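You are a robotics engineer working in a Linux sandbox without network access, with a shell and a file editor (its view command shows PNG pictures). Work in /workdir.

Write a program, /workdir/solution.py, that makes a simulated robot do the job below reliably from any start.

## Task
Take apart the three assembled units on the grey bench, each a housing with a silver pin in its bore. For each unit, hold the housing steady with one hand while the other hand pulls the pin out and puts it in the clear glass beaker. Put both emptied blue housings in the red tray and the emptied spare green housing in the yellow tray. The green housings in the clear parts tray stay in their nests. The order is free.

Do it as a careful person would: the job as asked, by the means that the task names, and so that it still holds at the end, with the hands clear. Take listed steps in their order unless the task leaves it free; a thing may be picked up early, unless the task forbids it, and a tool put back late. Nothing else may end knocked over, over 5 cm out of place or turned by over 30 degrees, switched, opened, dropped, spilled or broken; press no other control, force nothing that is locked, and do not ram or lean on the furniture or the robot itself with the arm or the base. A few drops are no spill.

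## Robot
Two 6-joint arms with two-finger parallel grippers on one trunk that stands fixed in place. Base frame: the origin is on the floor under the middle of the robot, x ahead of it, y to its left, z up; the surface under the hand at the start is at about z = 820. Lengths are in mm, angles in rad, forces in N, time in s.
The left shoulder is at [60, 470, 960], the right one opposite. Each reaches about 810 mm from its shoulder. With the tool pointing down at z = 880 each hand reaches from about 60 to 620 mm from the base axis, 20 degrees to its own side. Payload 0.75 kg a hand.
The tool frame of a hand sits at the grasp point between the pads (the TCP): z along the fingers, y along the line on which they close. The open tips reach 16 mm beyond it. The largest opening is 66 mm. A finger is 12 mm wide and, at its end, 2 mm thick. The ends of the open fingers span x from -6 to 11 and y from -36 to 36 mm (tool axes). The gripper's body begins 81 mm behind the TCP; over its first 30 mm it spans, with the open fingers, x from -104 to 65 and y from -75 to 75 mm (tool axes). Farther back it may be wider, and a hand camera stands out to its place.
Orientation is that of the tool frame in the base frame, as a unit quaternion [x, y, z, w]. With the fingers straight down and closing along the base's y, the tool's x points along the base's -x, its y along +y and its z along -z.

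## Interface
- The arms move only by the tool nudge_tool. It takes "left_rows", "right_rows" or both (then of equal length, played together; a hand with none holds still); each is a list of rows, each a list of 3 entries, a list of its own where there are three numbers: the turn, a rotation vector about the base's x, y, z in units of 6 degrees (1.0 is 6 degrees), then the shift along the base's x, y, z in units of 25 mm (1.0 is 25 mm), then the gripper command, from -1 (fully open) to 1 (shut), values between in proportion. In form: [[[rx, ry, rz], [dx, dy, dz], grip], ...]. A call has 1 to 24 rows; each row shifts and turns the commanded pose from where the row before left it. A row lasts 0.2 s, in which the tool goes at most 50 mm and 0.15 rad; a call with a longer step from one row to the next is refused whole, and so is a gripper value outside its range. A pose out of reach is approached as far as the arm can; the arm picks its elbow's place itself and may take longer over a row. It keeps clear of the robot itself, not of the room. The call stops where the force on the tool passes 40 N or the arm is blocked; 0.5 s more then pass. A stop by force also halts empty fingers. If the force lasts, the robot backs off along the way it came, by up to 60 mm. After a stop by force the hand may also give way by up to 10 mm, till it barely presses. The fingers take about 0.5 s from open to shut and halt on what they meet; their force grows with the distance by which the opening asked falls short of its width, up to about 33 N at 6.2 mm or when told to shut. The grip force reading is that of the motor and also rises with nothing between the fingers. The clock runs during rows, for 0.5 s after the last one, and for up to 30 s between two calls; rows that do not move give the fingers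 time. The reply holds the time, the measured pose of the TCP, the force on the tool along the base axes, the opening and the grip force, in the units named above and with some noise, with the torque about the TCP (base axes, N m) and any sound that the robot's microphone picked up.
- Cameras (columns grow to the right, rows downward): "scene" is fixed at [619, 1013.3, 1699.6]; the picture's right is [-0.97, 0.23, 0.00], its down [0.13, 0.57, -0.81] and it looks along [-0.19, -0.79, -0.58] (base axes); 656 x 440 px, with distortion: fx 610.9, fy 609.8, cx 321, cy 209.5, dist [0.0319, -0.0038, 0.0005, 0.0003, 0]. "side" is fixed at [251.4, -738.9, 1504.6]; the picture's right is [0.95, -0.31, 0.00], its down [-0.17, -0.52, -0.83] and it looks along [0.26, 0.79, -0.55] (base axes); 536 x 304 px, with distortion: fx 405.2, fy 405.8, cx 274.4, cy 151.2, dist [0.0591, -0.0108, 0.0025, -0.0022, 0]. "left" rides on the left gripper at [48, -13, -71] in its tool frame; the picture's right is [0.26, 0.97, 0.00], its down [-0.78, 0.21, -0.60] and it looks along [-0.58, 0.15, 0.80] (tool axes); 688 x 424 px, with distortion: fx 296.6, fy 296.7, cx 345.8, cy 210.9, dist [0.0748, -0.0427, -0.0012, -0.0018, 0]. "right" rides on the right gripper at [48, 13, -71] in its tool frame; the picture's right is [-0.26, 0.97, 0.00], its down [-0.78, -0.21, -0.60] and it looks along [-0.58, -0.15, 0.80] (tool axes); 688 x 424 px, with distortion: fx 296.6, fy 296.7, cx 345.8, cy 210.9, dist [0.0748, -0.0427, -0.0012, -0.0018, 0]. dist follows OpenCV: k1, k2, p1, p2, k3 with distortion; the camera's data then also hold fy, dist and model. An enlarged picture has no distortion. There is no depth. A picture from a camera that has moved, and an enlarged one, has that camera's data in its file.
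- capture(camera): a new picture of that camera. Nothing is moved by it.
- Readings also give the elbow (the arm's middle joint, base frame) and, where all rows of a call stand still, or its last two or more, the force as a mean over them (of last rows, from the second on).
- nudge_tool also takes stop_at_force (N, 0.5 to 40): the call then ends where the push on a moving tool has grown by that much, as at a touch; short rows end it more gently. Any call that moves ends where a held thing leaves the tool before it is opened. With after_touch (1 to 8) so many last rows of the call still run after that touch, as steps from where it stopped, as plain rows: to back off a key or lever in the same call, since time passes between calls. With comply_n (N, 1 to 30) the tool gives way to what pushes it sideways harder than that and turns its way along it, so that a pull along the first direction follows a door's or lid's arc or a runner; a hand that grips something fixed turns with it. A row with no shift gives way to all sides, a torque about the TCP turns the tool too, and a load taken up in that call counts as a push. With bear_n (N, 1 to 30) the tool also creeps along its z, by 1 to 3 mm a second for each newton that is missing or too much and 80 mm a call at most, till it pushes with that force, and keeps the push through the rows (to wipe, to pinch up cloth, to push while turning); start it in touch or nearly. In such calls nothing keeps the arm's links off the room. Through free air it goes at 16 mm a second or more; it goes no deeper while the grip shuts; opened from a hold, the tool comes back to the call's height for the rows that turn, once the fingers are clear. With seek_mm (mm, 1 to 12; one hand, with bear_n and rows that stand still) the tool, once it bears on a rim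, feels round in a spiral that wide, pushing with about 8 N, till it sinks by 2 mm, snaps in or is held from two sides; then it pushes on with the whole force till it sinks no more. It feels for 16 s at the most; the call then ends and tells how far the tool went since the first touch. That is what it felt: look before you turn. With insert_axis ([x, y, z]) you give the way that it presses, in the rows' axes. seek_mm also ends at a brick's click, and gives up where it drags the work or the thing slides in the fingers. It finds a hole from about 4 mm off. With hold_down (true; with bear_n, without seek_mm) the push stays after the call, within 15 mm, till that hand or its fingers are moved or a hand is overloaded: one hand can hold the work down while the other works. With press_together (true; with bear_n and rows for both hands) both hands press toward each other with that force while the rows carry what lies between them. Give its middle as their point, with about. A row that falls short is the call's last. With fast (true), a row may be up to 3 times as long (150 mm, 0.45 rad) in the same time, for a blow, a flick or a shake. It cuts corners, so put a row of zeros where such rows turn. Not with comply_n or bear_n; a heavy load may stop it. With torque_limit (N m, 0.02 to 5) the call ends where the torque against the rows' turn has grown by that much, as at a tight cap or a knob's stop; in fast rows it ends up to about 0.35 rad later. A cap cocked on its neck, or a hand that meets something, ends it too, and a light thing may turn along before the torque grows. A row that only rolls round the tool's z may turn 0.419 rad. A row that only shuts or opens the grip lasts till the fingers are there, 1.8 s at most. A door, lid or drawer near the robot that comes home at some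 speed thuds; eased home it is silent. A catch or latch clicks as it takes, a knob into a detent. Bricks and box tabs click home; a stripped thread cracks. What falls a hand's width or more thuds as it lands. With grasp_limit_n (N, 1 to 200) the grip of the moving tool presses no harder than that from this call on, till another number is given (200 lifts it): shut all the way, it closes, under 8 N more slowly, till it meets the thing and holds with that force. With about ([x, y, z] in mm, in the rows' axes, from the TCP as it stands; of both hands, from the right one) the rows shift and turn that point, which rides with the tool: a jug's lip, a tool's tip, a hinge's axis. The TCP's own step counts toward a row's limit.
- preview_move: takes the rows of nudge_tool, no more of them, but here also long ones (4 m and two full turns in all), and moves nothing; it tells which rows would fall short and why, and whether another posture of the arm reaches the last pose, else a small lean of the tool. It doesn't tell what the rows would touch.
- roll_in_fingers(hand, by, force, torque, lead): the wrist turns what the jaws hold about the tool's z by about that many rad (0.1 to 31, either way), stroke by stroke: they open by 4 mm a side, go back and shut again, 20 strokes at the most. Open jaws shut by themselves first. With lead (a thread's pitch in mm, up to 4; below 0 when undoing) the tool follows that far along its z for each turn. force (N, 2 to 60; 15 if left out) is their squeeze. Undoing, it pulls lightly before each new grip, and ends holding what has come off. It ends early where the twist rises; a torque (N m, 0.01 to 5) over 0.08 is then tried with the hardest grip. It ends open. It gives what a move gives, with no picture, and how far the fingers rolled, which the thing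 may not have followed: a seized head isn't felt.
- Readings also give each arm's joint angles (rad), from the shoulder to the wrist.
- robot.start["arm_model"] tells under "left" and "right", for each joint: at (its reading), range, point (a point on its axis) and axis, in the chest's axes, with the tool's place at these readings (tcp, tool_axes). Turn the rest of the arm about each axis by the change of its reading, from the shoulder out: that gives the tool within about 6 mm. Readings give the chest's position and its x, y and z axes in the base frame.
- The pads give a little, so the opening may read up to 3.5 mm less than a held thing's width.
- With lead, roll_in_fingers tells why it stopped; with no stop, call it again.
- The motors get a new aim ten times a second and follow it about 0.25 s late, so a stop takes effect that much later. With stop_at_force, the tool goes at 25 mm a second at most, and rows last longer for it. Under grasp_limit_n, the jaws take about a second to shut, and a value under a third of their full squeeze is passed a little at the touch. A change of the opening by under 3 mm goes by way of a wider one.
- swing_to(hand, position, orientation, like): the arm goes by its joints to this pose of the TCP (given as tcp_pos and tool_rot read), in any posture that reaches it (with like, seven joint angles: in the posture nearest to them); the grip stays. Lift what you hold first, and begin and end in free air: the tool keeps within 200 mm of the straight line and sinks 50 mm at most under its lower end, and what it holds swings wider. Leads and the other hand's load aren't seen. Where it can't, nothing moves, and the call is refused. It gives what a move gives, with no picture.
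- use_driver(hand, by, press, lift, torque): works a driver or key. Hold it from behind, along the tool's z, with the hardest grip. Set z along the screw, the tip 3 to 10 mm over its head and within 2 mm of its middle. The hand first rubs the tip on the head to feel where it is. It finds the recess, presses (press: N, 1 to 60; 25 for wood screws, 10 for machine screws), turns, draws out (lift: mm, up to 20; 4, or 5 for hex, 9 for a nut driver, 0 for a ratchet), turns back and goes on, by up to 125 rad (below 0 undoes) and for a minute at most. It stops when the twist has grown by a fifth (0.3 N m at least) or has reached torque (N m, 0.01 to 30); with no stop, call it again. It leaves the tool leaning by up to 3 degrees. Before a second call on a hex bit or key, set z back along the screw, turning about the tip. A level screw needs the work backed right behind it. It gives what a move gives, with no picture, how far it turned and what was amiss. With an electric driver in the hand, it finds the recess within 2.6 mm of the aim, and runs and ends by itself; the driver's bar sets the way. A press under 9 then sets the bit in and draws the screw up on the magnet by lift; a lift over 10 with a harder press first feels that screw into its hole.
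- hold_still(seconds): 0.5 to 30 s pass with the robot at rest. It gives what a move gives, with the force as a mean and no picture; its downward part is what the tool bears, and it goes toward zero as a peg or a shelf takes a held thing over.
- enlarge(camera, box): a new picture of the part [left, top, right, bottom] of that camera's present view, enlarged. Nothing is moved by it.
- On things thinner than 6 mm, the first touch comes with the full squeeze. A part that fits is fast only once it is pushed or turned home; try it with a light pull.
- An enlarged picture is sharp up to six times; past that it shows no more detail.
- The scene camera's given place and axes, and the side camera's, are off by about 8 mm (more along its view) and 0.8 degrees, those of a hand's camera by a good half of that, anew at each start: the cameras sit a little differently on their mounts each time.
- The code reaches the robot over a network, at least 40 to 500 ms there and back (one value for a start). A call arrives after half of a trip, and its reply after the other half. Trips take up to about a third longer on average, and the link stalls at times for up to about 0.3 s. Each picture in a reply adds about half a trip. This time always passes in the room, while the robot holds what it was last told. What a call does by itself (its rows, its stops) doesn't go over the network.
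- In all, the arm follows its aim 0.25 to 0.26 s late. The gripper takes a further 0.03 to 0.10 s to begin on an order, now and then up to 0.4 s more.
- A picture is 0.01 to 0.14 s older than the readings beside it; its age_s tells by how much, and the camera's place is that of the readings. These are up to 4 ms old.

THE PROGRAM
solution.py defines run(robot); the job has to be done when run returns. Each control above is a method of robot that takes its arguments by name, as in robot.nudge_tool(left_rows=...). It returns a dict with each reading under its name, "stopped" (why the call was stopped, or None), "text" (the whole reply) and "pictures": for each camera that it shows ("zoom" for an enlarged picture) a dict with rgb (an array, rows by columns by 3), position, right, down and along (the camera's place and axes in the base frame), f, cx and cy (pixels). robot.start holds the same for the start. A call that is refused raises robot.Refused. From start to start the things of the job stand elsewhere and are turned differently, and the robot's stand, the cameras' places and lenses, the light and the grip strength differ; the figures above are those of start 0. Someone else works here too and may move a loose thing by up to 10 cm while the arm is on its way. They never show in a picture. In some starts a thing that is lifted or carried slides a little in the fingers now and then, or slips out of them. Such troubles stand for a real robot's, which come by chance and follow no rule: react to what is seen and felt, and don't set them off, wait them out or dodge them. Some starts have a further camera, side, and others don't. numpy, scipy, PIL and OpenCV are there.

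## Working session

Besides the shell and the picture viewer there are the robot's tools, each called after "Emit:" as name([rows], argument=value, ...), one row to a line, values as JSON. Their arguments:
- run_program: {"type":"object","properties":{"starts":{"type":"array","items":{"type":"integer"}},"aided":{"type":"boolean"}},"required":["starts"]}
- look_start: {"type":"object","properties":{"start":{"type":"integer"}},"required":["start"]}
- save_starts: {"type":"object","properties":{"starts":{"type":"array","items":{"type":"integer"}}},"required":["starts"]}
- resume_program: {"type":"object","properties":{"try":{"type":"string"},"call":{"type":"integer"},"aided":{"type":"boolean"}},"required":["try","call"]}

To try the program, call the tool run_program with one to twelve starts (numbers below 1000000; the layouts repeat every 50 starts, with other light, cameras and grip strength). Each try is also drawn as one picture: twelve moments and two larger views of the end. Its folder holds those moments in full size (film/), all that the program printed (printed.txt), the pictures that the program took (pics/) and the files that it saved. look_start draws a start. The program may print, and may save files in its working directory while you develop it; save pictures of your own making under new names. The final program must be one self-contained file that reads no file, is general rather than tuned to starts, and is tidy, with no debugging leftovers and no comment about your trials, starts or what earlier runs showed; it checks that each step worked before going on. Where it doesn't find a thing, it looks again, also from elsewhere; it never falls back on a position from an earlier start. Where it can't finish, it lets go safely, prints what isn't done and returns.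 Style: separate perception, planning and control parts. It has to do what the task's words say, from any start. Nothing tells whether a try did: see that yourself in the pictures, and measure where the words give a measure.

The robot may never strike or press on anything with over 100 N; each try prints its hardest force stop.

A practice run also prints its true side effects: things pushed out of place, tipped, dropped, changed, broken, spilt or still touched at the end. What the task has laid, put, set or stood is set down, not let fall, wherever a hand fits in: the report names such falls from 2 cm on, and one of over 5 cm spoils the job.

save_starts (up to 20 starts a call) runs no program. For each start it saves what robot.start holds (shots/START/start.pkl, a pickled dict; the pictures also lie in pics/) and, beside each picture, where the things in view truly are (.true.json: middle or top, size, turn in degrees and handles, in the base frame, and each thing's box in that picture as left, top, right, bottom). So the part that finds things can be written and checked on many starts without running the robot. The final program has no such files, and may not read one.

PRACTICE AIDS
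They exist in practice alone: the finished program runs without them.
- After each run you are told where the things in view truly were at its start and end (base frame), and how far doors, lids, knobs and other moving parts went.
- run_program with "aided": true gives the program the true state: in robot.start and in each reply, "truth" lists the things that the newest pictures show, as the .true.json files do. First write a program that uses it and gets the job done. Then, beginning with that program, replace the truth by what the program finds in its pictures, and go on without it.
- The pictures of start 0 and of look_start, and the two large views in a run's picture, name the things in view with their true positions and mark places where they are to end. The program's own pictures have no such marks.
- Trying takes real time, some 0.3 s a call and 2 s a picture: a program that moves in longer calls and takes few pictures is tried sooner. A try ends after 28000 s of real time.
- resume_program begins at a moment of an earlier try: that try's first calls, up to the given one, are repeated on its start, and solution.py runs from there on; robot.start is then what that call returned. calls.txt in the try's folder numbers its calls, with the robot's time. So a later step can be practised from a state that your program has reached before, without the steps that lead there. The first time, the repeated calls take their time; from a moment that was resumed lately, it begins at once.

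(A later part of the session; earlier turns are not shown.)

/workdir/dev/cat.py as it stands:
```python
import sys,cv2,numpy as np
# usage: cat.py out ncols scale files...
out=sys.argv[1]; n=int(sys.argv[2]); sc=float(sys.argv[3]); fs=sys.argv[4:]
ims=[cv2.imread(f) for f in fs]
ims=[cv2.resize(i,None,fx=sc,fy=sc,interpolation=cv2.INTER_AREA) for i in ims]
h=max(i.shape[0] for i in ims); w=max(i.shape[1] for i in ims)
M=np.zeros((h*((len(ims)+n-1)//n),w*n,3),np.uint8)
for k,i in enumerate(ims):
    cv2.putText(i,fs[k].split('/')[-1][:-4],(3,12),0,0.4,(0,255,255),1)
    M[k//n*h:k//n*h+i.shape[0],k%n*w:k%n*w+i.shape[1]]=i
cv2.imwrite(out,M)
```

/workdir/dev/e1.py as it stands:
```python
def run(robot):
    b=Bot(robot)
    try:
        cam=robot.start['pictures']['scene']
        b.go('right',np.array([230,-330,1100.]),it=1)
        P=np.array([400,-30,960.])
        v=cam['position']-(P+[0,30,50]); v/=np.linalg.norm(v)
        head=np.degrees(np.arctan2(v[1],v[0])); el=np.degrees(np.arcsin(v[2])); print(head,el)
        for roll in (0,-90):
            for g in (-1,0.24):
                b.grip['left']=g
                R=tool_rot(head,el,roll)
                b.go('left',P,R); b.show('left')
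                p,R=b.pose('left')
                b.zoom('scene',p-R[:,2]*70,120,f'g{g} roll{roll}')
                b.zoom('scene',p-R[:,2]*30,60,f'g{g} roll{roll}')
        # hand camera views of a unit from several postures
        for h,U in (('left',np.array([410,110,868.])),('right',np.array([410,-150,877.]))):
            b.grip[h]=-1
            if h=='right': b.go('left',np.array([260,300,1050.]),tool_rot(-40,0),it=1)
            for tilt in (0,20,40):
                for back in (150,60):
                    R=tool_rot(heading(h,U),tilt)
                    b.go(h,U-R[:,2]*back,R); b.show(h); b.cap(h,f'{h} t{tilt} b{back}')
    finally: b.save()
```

Emit:
run_program(starts=[4], aided=true)

```text
start 4: the program ran to its end; ended at 52 s after 54 calls; force stops 0; side effects: none; picture: runs/004_start4/film.png
truly, at the start (base frame, mm): bearing housing middle [410.0, -150.0, 831.0], turned -90.0 degrees; aluminium pin middle [410.0, -150.0, 848.0], turned -90.0 degrees; lab beaker middle [529.0, -55.0, 867.0], turned -62.0 degrees; bearing housing middle [410.0, -20.0, 831.0], turned -90.0 degrees; aluminium pin middle [410.0, -20.0, 848.0], turned -90.0 degrees; spare bearing housing middle [410.0, 110.0, 830.0], turned -90.0 degrees; short aluminium pin middle [410.0, 110.0, 844.0], turned -90.0 degrees; reject tray middle [696.0, -208.0, 837.0], turned 2.0 degrees; hold tray middle [623.0, 134.0, 837.0], turned 117.0 degrees
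truly, at the end (base frame, mm): bearing housing middle [410.0, -150.0, 831.0], turned -90.0 degrees; aluminium pin middle [410.0, -150.0, 848.0], turned -90.0 degrees; lab beaker middle [529.0, -55.0, 867.0], turned -62.0 degrees; bearing housing middle [410.0, -20.0, 831.0], turned -90.0 degrees; aluminium pin middle [410.0, -20.0, 848.0], turned -90.0 degrees; spare bearing housing middle [410.0, 110.0, 830.0], turned -90.0 degrees; short aluminium pin middle [410.0, 110.0, 844.0], turned -90.0 degrees; reject tray middle [696.0, -208.0, 837.0], turned 2.0 degrees; hold tray middle [623.0, 134.0, 837.0], turned 117.0 degrees; laptop power plug middle [590.0, -347.0, 865.0], turned 90.0 degrees; camera data plug middle [590.0, -433.0, 877.0], turned 90.0 degrees; inspect button middle [605.0, 312.0, 880.0], slid to -0.0 (shut 0.0, open 4.0); recipe dial middle [605.0, 367.0, 880.0], turned to -45.0 degrees (shut -45.0, open 45.0); beacon switch middle [605.0, 422.0, 880.0], turned to 90.0 degrees (shut 0.0, open 90.0); camera switch middle [605.0, 475.0, 880.0], turned to 90.0 degrees (shut 0.0, open 90.0)
truly, parts that move: inspect button slides from 0 (shut) to 4 (open) mm: -0 at the start, -0 to -0 on the way, -0 at the end; recipe dial turns from -45 (shut) to 45 (open) degrees: -45 at the start, -45 to -45 on the way, -45 at the end; beacon switch turns from 0 (shut) to 90 (open) degrees: 90 at the start, 90 to 90 on the way, 90 at the end; camera switch turns from 0 (shut) to 90 (open) degrees: 90 at the start, 90 to 90 on the way, 90 at the end
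-80.74154714664263 31.237686924959906
 left [402.1 -29.  960.3] F [-13.2  16.   -2. ] w 65.7 gf 0.1 q [0.88, 0.59, 0.0, 1.13, 0.33, 0.96, -0.66]
 left [401.1 -32.4 961.2] F [-5.5  6.5  0.7] w 25.3 gf 0.1 q [0.89, 0.59, 0.0, 1.13, 0.32, 0.96, -0.65]
 left [396.1 -30.1 954.2] F [-2.3  2.2 -2. ] w 66.1 gf 0.1 q [0.89, 0.59, 0.0, 1.14, 0.32, 0.96, 0.93]
 left [401.3 -30.3 961. ] F [-0.5 -0.2  0. ] w 25.3 gf 0.1 q [0.89, 0.59, 0.0, 1.13, 0.32, 0.96, 0.93]
 left [ 413.9  113.  1023. ] F [ 21.2 -19.7   7.4] w 65.9 gf 0.0 q [0.79, 0.53, 0.0, 0.92, 0.0, 1.68, -0.02]
 left [406.7 110.1 935.5] F [-15.5  16.6  -4. ] w 65.9 gf 0.1 q [0.8, 0.52, 0.0, 1.23, -0.0, 1.38, 0.0]
 left [ 376.   147.1 1010. ] F [ 14.1 -13.4   3.1] w 65.9 gf 0.1 q [0.8, 0.1, 0.0, 1.66, 0.0, 1.04, -0.0]
 left [392.9 127.2 916.8] F [-10.9  12.9  -0.4] w 65.9 gf 0.1 q [0.8, 0.28, 0.0, 1.73, 0.0, 0.79, 0.0]
 left [342.  178.2 983.7] F [  9.2 -12.    1.6] w 65.9 gf 0.0 q [0.8, -0.18, 0.0, 2.19, 0.0, 0.42, 0.0]
 left [383.6 135.2 914.2] F [-11.8  10.8  -1.1] w 65.9 gf 0.0 q [0.8, 0.13, 0.0, 2.09, 0.04, 0.22, -0.05]
 right [ 411.2 -148.3 1026.6] F [-15.8 -17.2  -8.8] w 66.2 gf 0.1 q [0.74, 0.42, 0.0, 1.1, 0.01, 1.62, -0.0]
 right [ 410.9 -150.6  934.9] F [-3.1 -3.7  1.1] w 66.2 gf 0.1 q [0.74, 0.45, 0.0, 1.36, -0.0, 1.34, -0.0]
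 right [ 370.8 -183.1 1018.3] F [12.5 12.6  3.2] w 66.2 gf 0.1 q [0.74, -0.0, 0.0, 1.75, -0.0, 1.04, 0.01]
 right [ 393.3 -167.   927.7] F [-10.8 -10.1  -2. ] w 66.2 gf 0.1 q [0.74, 0.18, 0.0, 1.83, 0.0, 0.79, -0.01]
 right [ 337.7 -216.6  992.5] F [11.2 10.2  2.4] w 66.2 gf 0.0 q [0.74, -0.29, 0.0, 2.27, -0.0, 0.46, 0.0]
 right [ 382.7 -175.7  922.9] F [-10.  -11.1  -0.3] w 66.2 gf 0.0 q [0.74, 0.03, 0.0, 2.2, -0.03, 0.2, 0.04]
```

```bash
cd /workdir; P=runs/004_start4/pics; ls $P | grep png | tr '\n' ' '; F=($(ls $P/*zoom.png)); python3 dev/cat.py dev/m.png 2 1 ${F[0]} ${F[2]} ${F[3]} ${F[5]} ${F[4]} ${F[6]}
```

```text
000_left.png 000_right.png 000_scene.png 000_side.png 005_zoom.png 006_zoom.png 009_zoom.png 010_zoom.png 014_zoom.png 015_zoom.png 018_zoom.png 019_zoom.png 023_left.png 026_left.png 030_left.png 033_left.png 036_left.png 040_left.png 045_right.png 048_right.png 052_right.png 055_right.png 058_right.png 062_right.png 
```

View /workdir/dev/m.png

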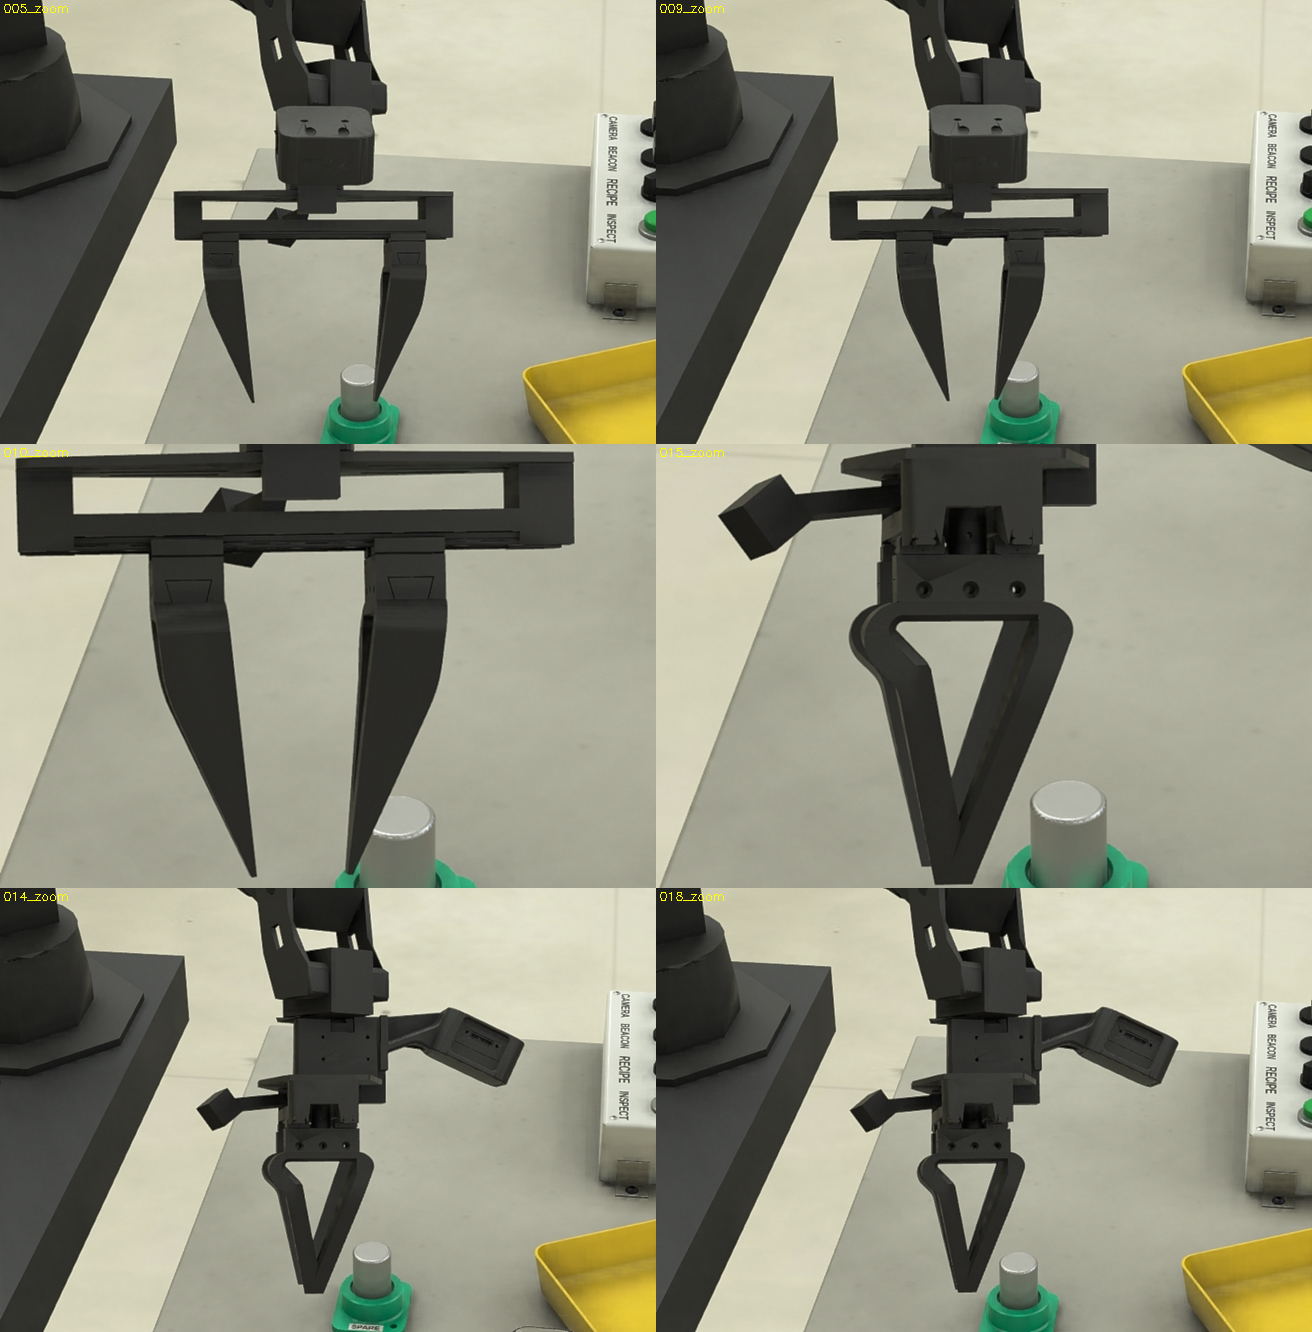

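```bash
cd /workdir; P=runs/004_start4/pics; python3 dev/cat.py dev/m.png 2 1 $P/023_left.png $P/026_left.png $P/036_left.png $P/040_left.png $P/052_right.png $P/055_right.png
```

```text
(no output)
```

View /workdir/dev/m.png

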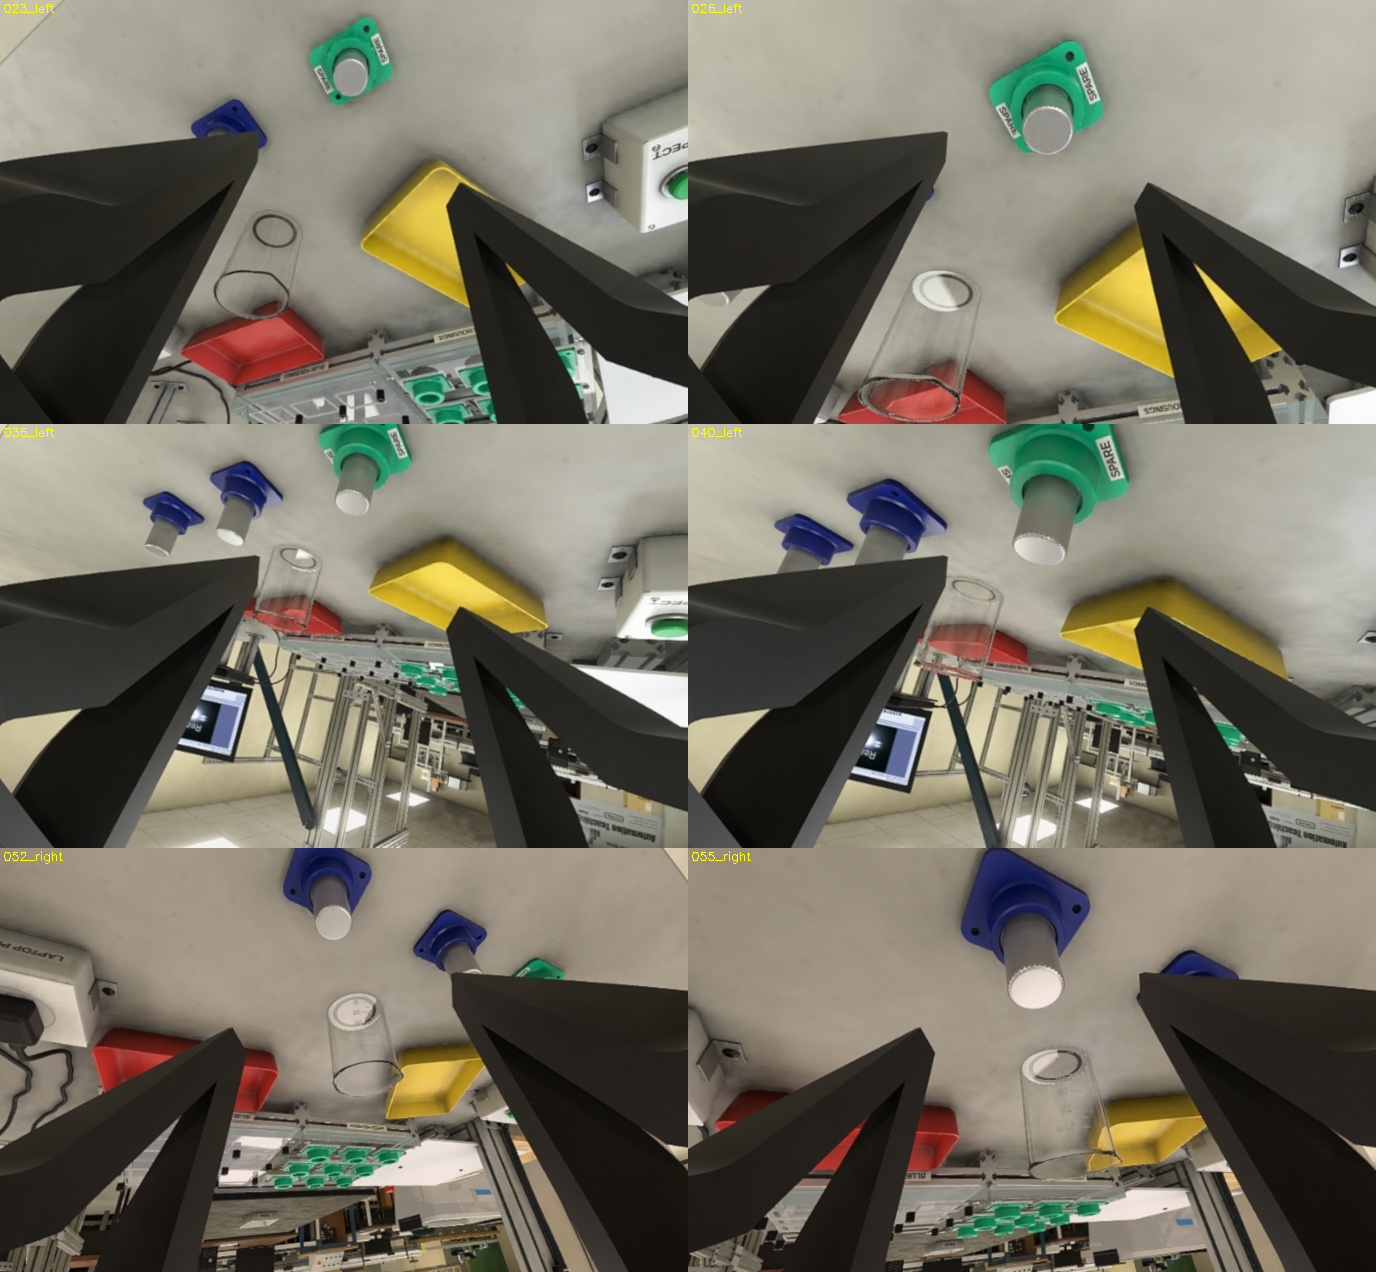

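```bash
cd /workdir; cat > dev/vis0.py <<'E'
import numpy as np, cv2, pickle, json
from scipy.spatial.transform import Rotation as Rot
from scipy.optimize import least_squares
from scipy import ndimage as ndi
np.set_printoptions(precision=2,suppress=True,linewidth=200)
class Cam:
    def __init__(s,p):
        s.rgb=p['rgb']; s.pos=np.array(p['position'],float); R=np.array([p['right'],p['down'],p['along']],float).T
        s.R=Rot.from_matrix(R).as_matrix(); s.f=p['f']; s.K=np.array([[p['f'],0,p['cx']],[0,p.get('fy',p['f']),p['cy']],[0,0,1.]]); s.dist=np.array(p.get('dist',np.zeros(5)),float)
    def undist(s,uv): return cv2.undistortPoints(np.asarray(uv,float).reshape(-1,1,2),s.K,s.dist).reshape(-1,2)
    def pix(s,Xc): return cv2.projectPoints(np.asarray(Xc,float).reshape(-1,3),np.zeros(3),np.zeros(3),s.K,s.dist)[0].reshape(-1,2)
    def loc(s,X): return (np.asarray(X,float)-s.pos)@s.R
def circ(r,z,n=32):
    a=np.arange(n)*2*np.pi/n; r=r/np.cos(np.pi/n)**.5; return np.c_[r*np.cos(a),r*np.sin(a),np.full(n,z)]
def rrect(a,b,r,z,n=5):
    P=[]
    for k,(sx,sy) in enumerate(((1,1),(-1,1),(-1,-1),(1,-1))):
        t=np.linspace(0,np.pi/2,n)+k*np.pi/2; P.append(np.c_[sx*(a/2-r)+r*np.cos(t),sy*(b/2-r)+r*np.sin(t),np.full(n,z)])
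    return np.vstack(P)
def hull(Xc):
    q=Xc[:,:2]/Xc[:,2:]; i=cv2.convexHull((q*1000).astype(np.float32),returnPoints=False).ravel(); return q[i]
def sdf(H,pts):
    e=np.roll(H,-1,0)-H; n=np.c_[e[:,1],-e[:,0]]/np.maximum(np.linalg.norm(e,axis=1),1e-12)[:,None]
    return (pts@n.T-(n*H).sum(1)).max(1)
def contour(val,mask):
    """subpixel zero crossings of val on the edge of mask"""
    P=[]
    for ax in (0,1):
        a,b=(val[:-1],val[1:]) if ax==0 else (val[:,:-1],val[:,1:]); ma,mb=(mask[:-1],mask[1:]) if ax==0 else (mask[:,:-1],mask[:,1:])
        y,x=np.nonzero((ma!=mb)&(a*b<0)); t=a[y,x]/(a[y,x]-b[y,x]); P.append(np.c_[x+t*(ax==1),y+t*(ax==0)])
    return np.vstack(P)
def balance(rgb):
    im=rgb.astype(np.float32); mx=im.max(2); mn=im.min(2); g=(mx>80)&(mx<230)&(mx-mn<0.3*mx)
    m=np.median(im[g],0); return im*(150/m)
def chroma(im,kind):
    r,g,b=im[...,0],im[...,1],im[...,2]
    return b-np.maximum(r,g) if kind=='blue' else g-r
E
cat > dev/shape.py <<'E'
import sys; sys.path.insert(0,'dev')
from vis0 import *
L=pickle.load(open('runs/003_start11/log.pkl','rb'))
def edge(c,kind,U,th):
    im=balance(c.rgb); v=cv2.GaussianBlur(chroma(im,kind),(0,0),0.7)-th
    lab,n=ndi.label(v>0); k=np.argmax(np.bincount(lab.ravel())[1:])+1; m=ndi.binary_fill_holes(lab==k)
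    return contour(v,m)
for kind,idx,U,H,PT in (('blue',(0,4),[360,-150,820],23,57),('green',(1,5),[360,110,820],20,48)):
    cs=[Cam(L[i]['pictures']['zoom']) for i in idx]; E=[edge(c,kind,U,22) for c in cs]; Q=[c.undist(e) for c,e in zip(cs,E)]
    def parts(x,k):
        c=cs[k]; T=lambda P:c.loc(P+U)+np.r_[x[4+3*k:7+3*k]]
        return [hull(T(P)) for P in (np.vstack([rrect(48,58,x[0],0),rrect(48,58,x[0],x[1])]),np.vstack([circ(x[2],x[1]),circ(x[2],H)]),np.vstack([circ(12.5,0),circ(12.5,PT)]),np.vstack([circ(x[3],H),circ(x[3],PT+10)]))]
    def res(x):
        o=[]
        for k in (0,1):
            d=[sdf(h,Q[k]) for h in parts(x,k)]; o.append(np.maximum(np.minimum(d[0],d[1]),-np.maximum(d[2],d[3]))*cs[k].f)
        return np.concatenate(o)
    x=np.r_[7,7,18,14,np.zeros(6)]
    for k in (0,1):
        X=cs[k].loc(np.array(U)+[0,0,5]); x[4+3*k:6+3*k]=Q[k].mean(0)*X[2]-X[:2]
    for fs in (10,2,1):
        x=least_squares(res,x,loss='cauchy',f_scale=fs,diff_step=None,x_scale=1).x
    print(kind,x,np.median(abs(res(x))))
    for k in (0,1):
        im=cs[k].rgb.copy()
        for h in parts(x,k): cv2.polylines(im,[(cs[k].pix(np.c_[h,np.ones(len(h))])*16).astype(np.int32)],True,(255,0,0),1,cv2.LINE_AA,4)
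        cv2.imwrite(f'dev/s_{kind}{k}.png',im[...,::-1])
E
python3 dev/shape.py; python3 dev/cat.py dev/m.png 2 0.9 dev/s_blue0.png dev/s_green0.png dev/s_blue1.png dev/s_green1.png
```

```text
blue [ 8.07  4.35 18.19 14.49  3.    1.09 -8.18  1.81  2.69 -1.89] 0.4959132332976215
green [  8.02   4.81 -20.04  11.72   9.61   1.63  -7.44   2.     1.68  -8.22] 0.9370354933011511
```

View /workdir/dev/m.png

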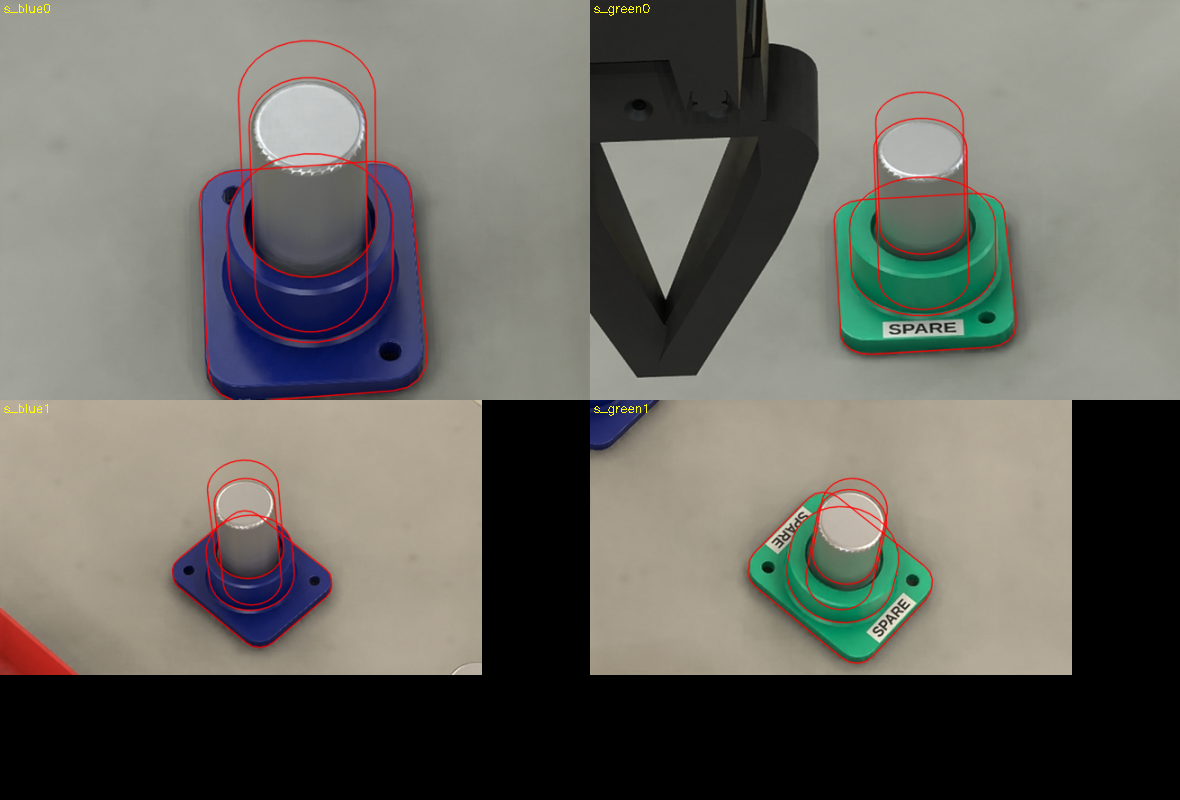

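```bash
cd /workdir; cat >> dev/vis0.py <<'E'
DIM={'blue':(18.2,23,57,14.3),'green':(20,20,48,13.0)}
def unit_parts(kind,pin=True):
    rb,H,PT,bore=DIM[kind]
    P=[np.vstack([rrect(58,48,8,0),rrect(58,48,8,4.7)]),np.vstack([circ(rb,4.7),circ(rb,H)])]
    if pin: P+=[np.vstack([circ(12.5,0),circ(12.5,PT)]),np.vstack([circ(bore,H),circ(bore,PT+10)])]
    return P
def unit_sdf(parts,T,Q):
    d=[sdf(hull(T(P)),Q) for P in parts]; s=np.minimum(d[0],d[1])
    return np.maximum(s,-np.maximum(d[2],d[3])) if len(d)>2 else s
def blobs(c,kind,th=24):
    im=balance(c.rgb); v=chroma(im,kind)-th
    if kind=='green': v=np.minimum(v,im[...,1]-im[...,2]+10)
    lab,n=ndi.label(v>0); dark=(im.max(2)<75)&(v<-12); dark=ndi.binary_dilation(ndi.binary_opening(dark,iterations=3),iterations=3)
    out=[]
    for k,sl in enumerate(ndi.find_objects(lab)):
        m=lab==k+1
        if m.sum()<60: continue
        m=ndi.binary_fill_holes(m); e=contour(v,m)
        e=e[~dark[e[:,1].round().astype(int),e[:,0].round().astype(int)]]
        if len(e)>20: out.append((np.array(ndi.center_of_mass(m))[::-1],e,m.sum()))
    return out
def true_cam(p,truth):
    """camera pose from the known units; returns dR (base axes rotvec), dpos, rms"""
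    c=Cam(p); obs=[]
    for t in truth:
        if 'housing' not in t['name']: continue
        kind='green' if 'spare' in t['name'] else 'blue'
        U=np.array([*t['centre'][:2],820.]); X=c.loc(U+[0,0,5])
        if X[2]<20: continue
        uv=c.pix(X)[0]; B=blobs(c,kind)
        if not B: continue
        b=min(B,key=lambda b:np.linalg.norm(b[0]-uv))
        if np.linalg.norm(b[0]-uv)>c.f*45/np.linalg.norm(X)+12: continue
        Rz=Rot.from_euler('z',t['yaw'],degrees=True).as_matrix()
        obs.append(([P@Rz.T+U for P in unit_parts(kind)],c.undist(b[1])))
    if not obs: return None
    def res(x):
        R=Rot.from_rotvec(np.radians(x[:3])).as_matrix()@c.R; T=lambda P:(P-c.pos-x[3:])@R
        return np.concatenate([unit_sdf(P,T,Q)*c.f for P,Q in obs]+[x[:3]/10,x[3:]/30])
    x=np.zeros(6)
    for fs in (30,5,1.5,0.6): r=least_squares(res,x,loss='cauchy',f_scale=fs); x=r.x
    cov=np.linalg.inv(r.jac.T@r.jac)*0.5**2*4
    return x,np.median(abs(res(x))),len(obs),np.sqrt(np.diag(cov))
E
cat > dev/err.py <<'E'
import sys; sys.path.insert(0,'dev')
from vis0 import *
L=pickle.load(open(sys.argv[1]+'/log.pkl','rb'))
tr={}
for e in L:
    for t in e.get('truth',[]): tr[t['name'],tuple(t['centre'])]=t
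for e in L:
    for h in ('left','right'):
        if h in e['pictures']:
            p=e['pictures'][h]; o=true_cam(p,list(tr.values()))
            if o is None: continue
            x,m,n,sd=o; Rt=Rot.from_quat(e[h+'_tool_rot']).as_matrix(); tcp=np.array(e[h+'_tcp_pos'])
            dR=Rot.from_rotvec(np.radians(x[:3])).as_matrix(); dt=p['position']+x[3:]+dR@(tcp-p['position'])-tcp
            print(f"{e['tag']:16s} rot(tool)",x[:3]@Rt,'dTCP',dt,f'med {m:.2f} n{n} sd',sd[:3].max().round(2))
E
python3 dev/err.py runs/004_start4
cat > dev/err0.py <<'E'
import sys; sys.path.insert(0,'dev')
from vis0 import *
for s in range(0,14):
    e=pickle.load(open(f'shots/{s}/start.pkl','rb'))
    for h in ('left','right'):
        tr=json.load(open(f'shots/{s}/pics/000_scene.true.json'))['things']
        p=e['pictures'][h]; o=true_cam(p,tr)
        if o is None: continue
        x,m,n,sd=o; Rt=Rot.from_quat(e[h+'_tool_rot']).as_matrix(); tcp=np.array(e[h+'_tcp_pos'])
        dR=Rot.from_rotvec(np.radians(x[:3])).as_matrix(); dt=p['position']+x[3:]+dR@(tcp-p['position'])-tcp
        print(f"{s} {h:6s} rot(tool)",x[:3]@Rt,'dTCP',dt,f'med {m:.2f} n{n} sd',sd[:3].max().round(2))
E
time python3 dev/err0.py
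```

```text
left t0 b150     rot(tool) [ 3.72 -0.37 -3.02] dTCP [ 0.83  4.05 -6.63] med 0.15 n2 sd 0.59
left t0 b60      rot(tool) [ 1.13  1.46 -4.21] dTCP [-2.41 -4.53 -2.57] med 0.40 n1 sd 0.34
left t20 b150    rot(tool) [ 1.5   0.05 -4.14] dTCP [-2.48 -1.4  -3.67] med 0.28 n3 sd 0.42
left t20 b60     rot(tool) [ 1.08  1.71 -4.65] dTCP [-1.27 -2.75  0.14] med 0.24 n2 sd 0.28
left t40 b150    rot(tool) [ 0.54  0.55 -4.86] dTCP [-0.54 -1.14 -0.68] med 0.40 n3 sd 0.32
left t40 b60     rot(tool) [ 0.01  0.34 -4.84] dTCP [-0.6   0.29 -0.63] med 0.48 n3 sd 0.19
right t0 b150    rot(tool) [-2.13  0.75 -0.45] dTCP [ 3.69  6.22 -7.58] med 0.16 n2 sd 0.24
right t0 b60     rot(tool) [-1.3  -0.83  0.21] dTCP [-1.08  3.57 -7.18] med 0.17 n2 sd 0.19
right t20 b150   rot(tool) [-1.11 -0.29  0.66] dTCP [ 0.78  5.39 -4.07] med 0.28 n3 sd 0.27
right t20 b60    rot(tool) [-0.78  0.9   1.13] dTCP [ 2.88  4.76 -3.04] med 0.21 n2 sd 0.29
right t40 b150   rot(tool) [-0.22 -0.13  1.19] dTCP [ 3.25  3.12 -0.42] med 0.32 n3 sd 0.22
right t40 b60    rot(tool) [ 0.17 -0.1   1.36] dTCP [ 5.24  1.01 -0.62] med 0.42 n3 sd 0.14
0 left   rot(tool) [2.32 1.66 3.38] dTCP [-7.68  3.95  2.65] med 0.28 n3 sd 0.47
0 right  rot(tool) [ 0.59 -3.49  4.14] dTCP [-11.64   3.91  -2.77] med 0.26 n3 sd 0.48
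1 left   rot(tool) [ 0.95 -0.55  3.18] dTCP [ 5.68  2.16 -5.22] med 0.28 n3 sd 0.48
1 right  rot(tool) [ 0.83 -6.29 -0.09] dTCP [-1.29  7.77 -2.24] med 0.26 n3 sd 0.35
2 left   rot(tool) [-0.62  0.67 -0.61] dTCP [-6.34 13.03 -6.83] med 0.34 n3 sd 0.44
2 right  rot(tool) [-0.2  -1.92  2.48] dTCP [-6.   -4.55 -2.34] med 0.25 n3 sd 0.37
3 left   rot(tool) [2.34 1.57 2.02] dTCP [ 2.86  1.6  -3.06] med 0.26 n3 sd 0.44
3 right  rot(tool) [ 1.28 -4.5   0.61] dTCP [-8.54  9.09 -6.09] med 0.29 n3 sd 0.42
4 left   rot(tool) [ 1.21  2.56 -2.75] dTCP [ 3.97 -0.06 -0.77] med 0.32 n3 sd 0.64
4 right  rot(tool) [-1.49 -0.03 -0.56] dTCP [ -8.07   2.96 -12.04] med 0.17 n3 sd 0.6
5 left   rot(tool) [-0.07  0.89  1.8 ] dTCP [-2.67  6.06 -5.11] med 0.33 n3 sd 0.61
5 right  rot(tool) [-0.56 -1.51 -0.24] dTCP [-16.33  -1.24   5.98] med 0.27 n3 sd 0.47
6 left   rot(tool) [ 1.26  2.88 -0.85] dTCP [12.43  4.67  4.72] med 0.25 n3 sd 1.28
6 right  rot(tool) [-2.62 -1.9  -3.67] dTCP [-17.25   0.77  -1.3 ] med 0.20 n3 sd 0.68
7 left   rot(tool) [ 2.41  0.95 -0.94] dTCP [-2.93  2.99 -8.74] med 0.29 n3 sd 0.39
7 right  rot(tool) [0.12 1.24 3.92] dTCP [ 3.44 17.55 -7.38] med 0.88 n2 sd 0.8
8 left   rot(tool) [ 1.7  -2.32 -0.96] dTCP [-8.54 -6.07 -2.04] med 0.34 n3 sd 0.38
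8 right  rot(tool) [ 2.15 -2.12  2.72] dTCP [ -5.14  -3.37 -10.51] med 0.23 n3 sd 0.34
9 left   rot(tool) [ 0.14 -0.54  0.85] dTCP [14.32  4.27 -6.59] med 0.24 n3 sd 0.45
9 right  rot(tool) [-1.24 -3.19 -0.18] dTCP [-6.17 12.6  -9.43] med 0.29 n3 sd 0.4
10 left   rot(tool) [ 3.48  4.53 -2.22] dTCP [-0.16  2.23 -2.17] med 0.24 n3 sd 0.67
10 right  rot(tool) [ 2.17 -5.19  0.24] dTCP [ -3.97  -1.   -10.94] med 0.23 n2 sd 0.75
11 left   rot(tool) [ 0.96 -0.7  -4.26] dTCP [ 1.35  4.34 -5.59] med 0.24 n3 sd 0.35
11 right  rot(tool) [  0.03   1.06 -11.27] dTCP [ 49.56 -15.65  -0.24] med 1.73 n3 sd 0.44
12 left   rot(tool) [-0.47 -1.65 -0.57] dTCP [-1.6   0.44 -1.14] med 0.29 n3 sd 0.36
12 right  rot(tool) [ 1.95 -4.6  -4.64] dTCP [-11.97   6.96  -5.05] med 0.24 n3 sd 0.44
13 left   rot(tool) [3.14 2.49 1.16] dTCP [1.03 4.68 2.3 ] med 0.30 n3 sd 0.94
13 right  rot(tool) [-0.4  -0.95 -3.42] dTCP [ -6.57  -6.34 -12.86] med 0.16 n3 sd 0.54
real	0m26.437s
user	0m26.134s
sys	0m0.468s
```

```bash
cd /workdir; cat > dev/fing.py <<'E'
import sys; sys.path.insert(0,'dev')
from vis0 import *
data=[]
for s in range(30):
    e=pickle.load(open(f'shots/{s}/start.pkl','rb'))
    for h in ('left','right'):
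        c=Cam(e['pictures'][h]); Rt=Rot.from_quat(e[h+'_tool_rot']).as_matrix(); tcp=np.array(e[h+'_tcp_pos'])
        c.pos=(c.pos-tcp)@Rt; c.R=Rt.T@c.R
        if s<2: print(h,c.pos,c.R.T.round(4).tolist())
        im=balance(c.rgb); v=95-im.max(2); col=im.max(2)-im.min(2)
        m=ndi.binary_opening((v>0)&(col<25),iterations=2); lab,n=ndi.label(m); big=np.bincount(lab.ravel())>6000; big[0]=0
        m=ndi.binary_fill_holes(ndi.binary_dilation(big[lab],iterations=2)&(v>0))
        E=contour(v,m); Q=[]
        for sg in (-1,1):
            tip=c.pix(c.loc([0,33*sg,16]))[0]; d=np.linalg.norm(E-tip,axis=1); Q.append(c.undist(E[d<95][::2]))
        data.append((s,h,c,Q,e[h+'_grip_width']))
def finger(g,sg,w):
    x0,x1,zt,t,a,b,cc,d=g; S=35
    return np.array([[x,sg*(w/2+y),z] for z,xs,ys in ((zt,(x0,x1),(0,t)),(zt-S,(x0-a*S,x1+b*S),(cc*S,t+d*S))) for x in xs for y in ys])
def res1(g,x,D):
    s,h,c,Q,w=D; R=Rot.from_rotvec(np.radians(x[3:])).as_matrix()@c.R
    return np.concatenate([sdf(hull((finger(g,sg,66)-c.pos-x[:3])@R),q)*c.f for sg,q in zip((-1,1),Q)]+[x[:3]/2.5,x[3:]/0.3])
g=np.array([-5.3,5.3,16,1.8,.35,.35,.08,.48]); X=np.zeros((len(data),6))
for i,D in enumerate(data):
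    for fs in (10,2,0.5): X[i]=least_squares(lambda x:res1(g,x,D),X[i],loss='cauchy',f_scale=fs).x
for it in range(12):
    # Schur-complement Gauss-Newton step on the shape
    A=np.diag(1/np.array([3,3,3,.5,.1,.1,.1,.1])**2)*0; bb=np.zeros(8); keep=[]
    for i,D in enumerate(data):
        r=res1(g,X[i],D); w=1/(1+(r/0.5)**2); w[-6:]=4
        Jg=np.array([(res1(g+1e-4*e,X[i],D)-r)/1e-4 for e in np.eye(8)]).T; Jx=np.array([(res1(g,X[i]+1e-4*e,D)-r)/1e-4 for e in np.eye(6)]).T
        Hx=np.linalg.inv(Jx.T@(Jx*w[:,None])); C=Jx.T@(Jg*w[:,None]); bx=Jx.T@(w*r)
        A+=Jg.T@(Jg*w[:,None])-C.T@Hx@C; bb+=Jg.T@(w*r)-C.T@Hx@bx; keep.append((Hx,C,bx))
    dg=-np.linalg.solve(A+1e-2*np.eye(8),bb); g+=dg
    for i,(Hx,C,bx) in enumerate(keep): X[i]-=Hx@(bx+C@dg)
print(g.round(3).tolist()); print('mean L',X[::2].mean(0),'R',X[1::2].mean(0),'sd',X.std(0))
print(np.array([np.median(abs(res1(g,X[i],D))) for i,D in enumerate(data)]))
print(X[:10])
for i in (0,1):
    s,h,c,Q,w=data[i]; im=c.rgb.copy(); R=Rot.from_rotvec(np.radians(X[i,3:])).as_matrix()@c.R
    for sg in (-1,1):
        H=hull((finger(g,sg,66)-c.pos-X[i,:3])@R); cv2.polylines(im,[(c.pix(np.c_[H,np.ones(len(H))])*16).astype(np.int32)],True,(255,0,0),1,cv2.LINE_AA,4)
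    cv2.imwrite(f'dev/f{i}.png',im[60:330,100:600,::-1])
E
time python3 dev/fing.py; python3 dev/cat.py dev/m.png 2 1 dev/f0.png dev/f1.png
```

```text
left [ 48.12 -12.59 -70.44] [[0.2557, 0.9668, -0.0005], [-0.7761, 0.2049, -0.5963], [-0.5764, 0.1528, 0.8027]]
right [ 48.37  13.33 -70.22] [[-0.2565, 0.9665, 0.0005], [-0.7751, -0.2054, -0.5975], [-0.5774, -0.1537, 0.8019]]
left [ 48.2  -12.39 -70.54] [[0.2569, 0.9664, -0.0017], [-0.776, 0.2052, -0.5964], [-0.576, 0.1545, 0.8027]]
right [ 48.32  12.44 -70.41] [[-0.256, 0.9667, -0.0033], [-0.7757, -0.2075, -0.596], [-0.5768, -0.15, 0.803]]
[-1.557, 8.402, 17.011, 1.602, 0.326, 0.231, 0.081, 0.348]
mean L [-0.41 -0.01  1.12  0.11  0.02 -0.16] R [ 0.41  0.3  -1.12 -0.08 -0.02  0.04] sd [3.74 2.57 5.41 0.2  0.13 0.24]
[ 0.16  0.12  0.43  0.18  0.13  0.11  0.24  0.13  0.13  0.28  0.15  0.19  0.17  0.34  0.13  0.82  0.23  0.24  0.13  0.18  0.12  0.15  0.13  0.16  0.13  0.35  0.17  0.21  0.12  0.3   0.1   0.14  0.11
  0.16  0.18  0.34  0.12  0.22  0.11  0.32  0.12  0.24  0.09  0.23  0.1   0.1   0.17  0.27  0.1   0.78  0.14  6.5   0.11 10.6   0.14  0.14  0.11  0.62  0.21  0.63]
[[ 3.34 -2.02 -4.77  0.09 -0.13 -0.15]
 [ 1.57  1.33 -3.41 -0.05  0.07 -0.05]
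 [-3.19  4.55 -2.88 -0.13 -0.1   0.21]
 [-2.69 -0.54 -0.91 -0.16 -0.16 -0.02]
 [ 3.49  1.19  1.23  0.05  0.24 -0.13]
 [ 0.42 -5.21  0.71  0.15 -0.04 -0.01]
 [-3.44 -1.41  0.46  0.5  -0.02 -0.64]
 [-0.63  1.89  0.06 -0.1   0.04  0.09]
 [ 0.6  -3.9   1.3   0.32  0.14 -0.3 ]
 [-1.95  0.08  4.94 -0.    0.1  -0.2 ]]
real	0m17.955s
user	0m17.384s
sys	0m0.737s
```

View /workdir/dev/m.png

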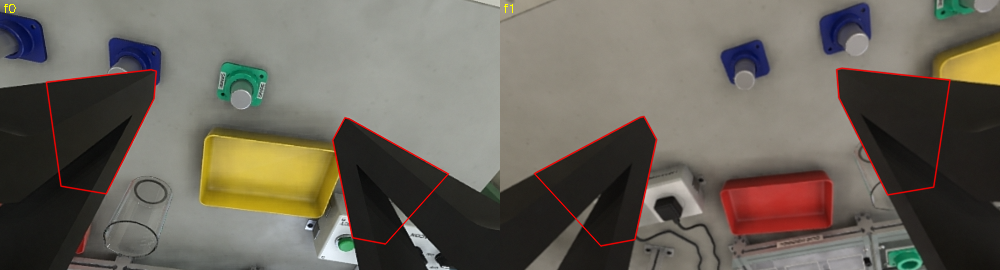

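```bash
cd /workdir; sed -i 's/^g=np.array(\[-5.3.*; X=/data=[d for i,d in enumerate(data) if i not in (51,53,15,49,57,59)]; g=np.array([-1.557, 8.402, 17.011, 1.602, 0.326, 0.231, 0.081, 0.348]); X=/' dev/fing.py; python3 dev/fing.py | sed -n '5,6p'
python3 - <<'E'
import pickle,numpy as np
from scipy.spatial.transform import Rotation as Rot
for h in ('left','right'):
    P=[];Rs=[]
    for s in range(30):
        e=pickle.load(open(f'/workdir/shots/{s}/start.pkl','rb')); p=e['pictures'][h]
        Rt=Rot.from_quat(e[h+'_tool_rot']).as_matrix(); P.append((p['position']-e[h+'_tcp_pos'])@Rt); Rs.append(np.array([p['right'],p['down'],p['along']])@Rt)
    print(h,np.mean(P,0),np.std(P,0),np.mean(Rs,0).round(4).tolist())
E
```

```text
[-1.292, 8.673, 16.355, 1.647, 0.341, 0.212, 0.089, 0.408]
mean L [ 0.04 -0.02  0.   -0.01 -0.   -0.02] R [-0.04  0.04 -0.    0.01  0.   -0.07] sd [3.47 2.61 4.2  0.18 0.11 0.24]
left [ 48.08134758 -12.69733997 -70.47975522] [0.18360431 0.18098438 0.14677839] [[0.256, 0.9667, -0.0001], [-0.7756, 0.2054, -0.5969], [-0.577, 0.1529, 0.8023]]
right [ 48.11426848  12.91589105 -70.45543156] [0.68122144 0.41496245 0.51881409] [[-0.2563, 0.9666, 0.0003], [-0.7755, -0.2054, -0.5969], [-0.5769, -0.1532, 0.8023]]
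```

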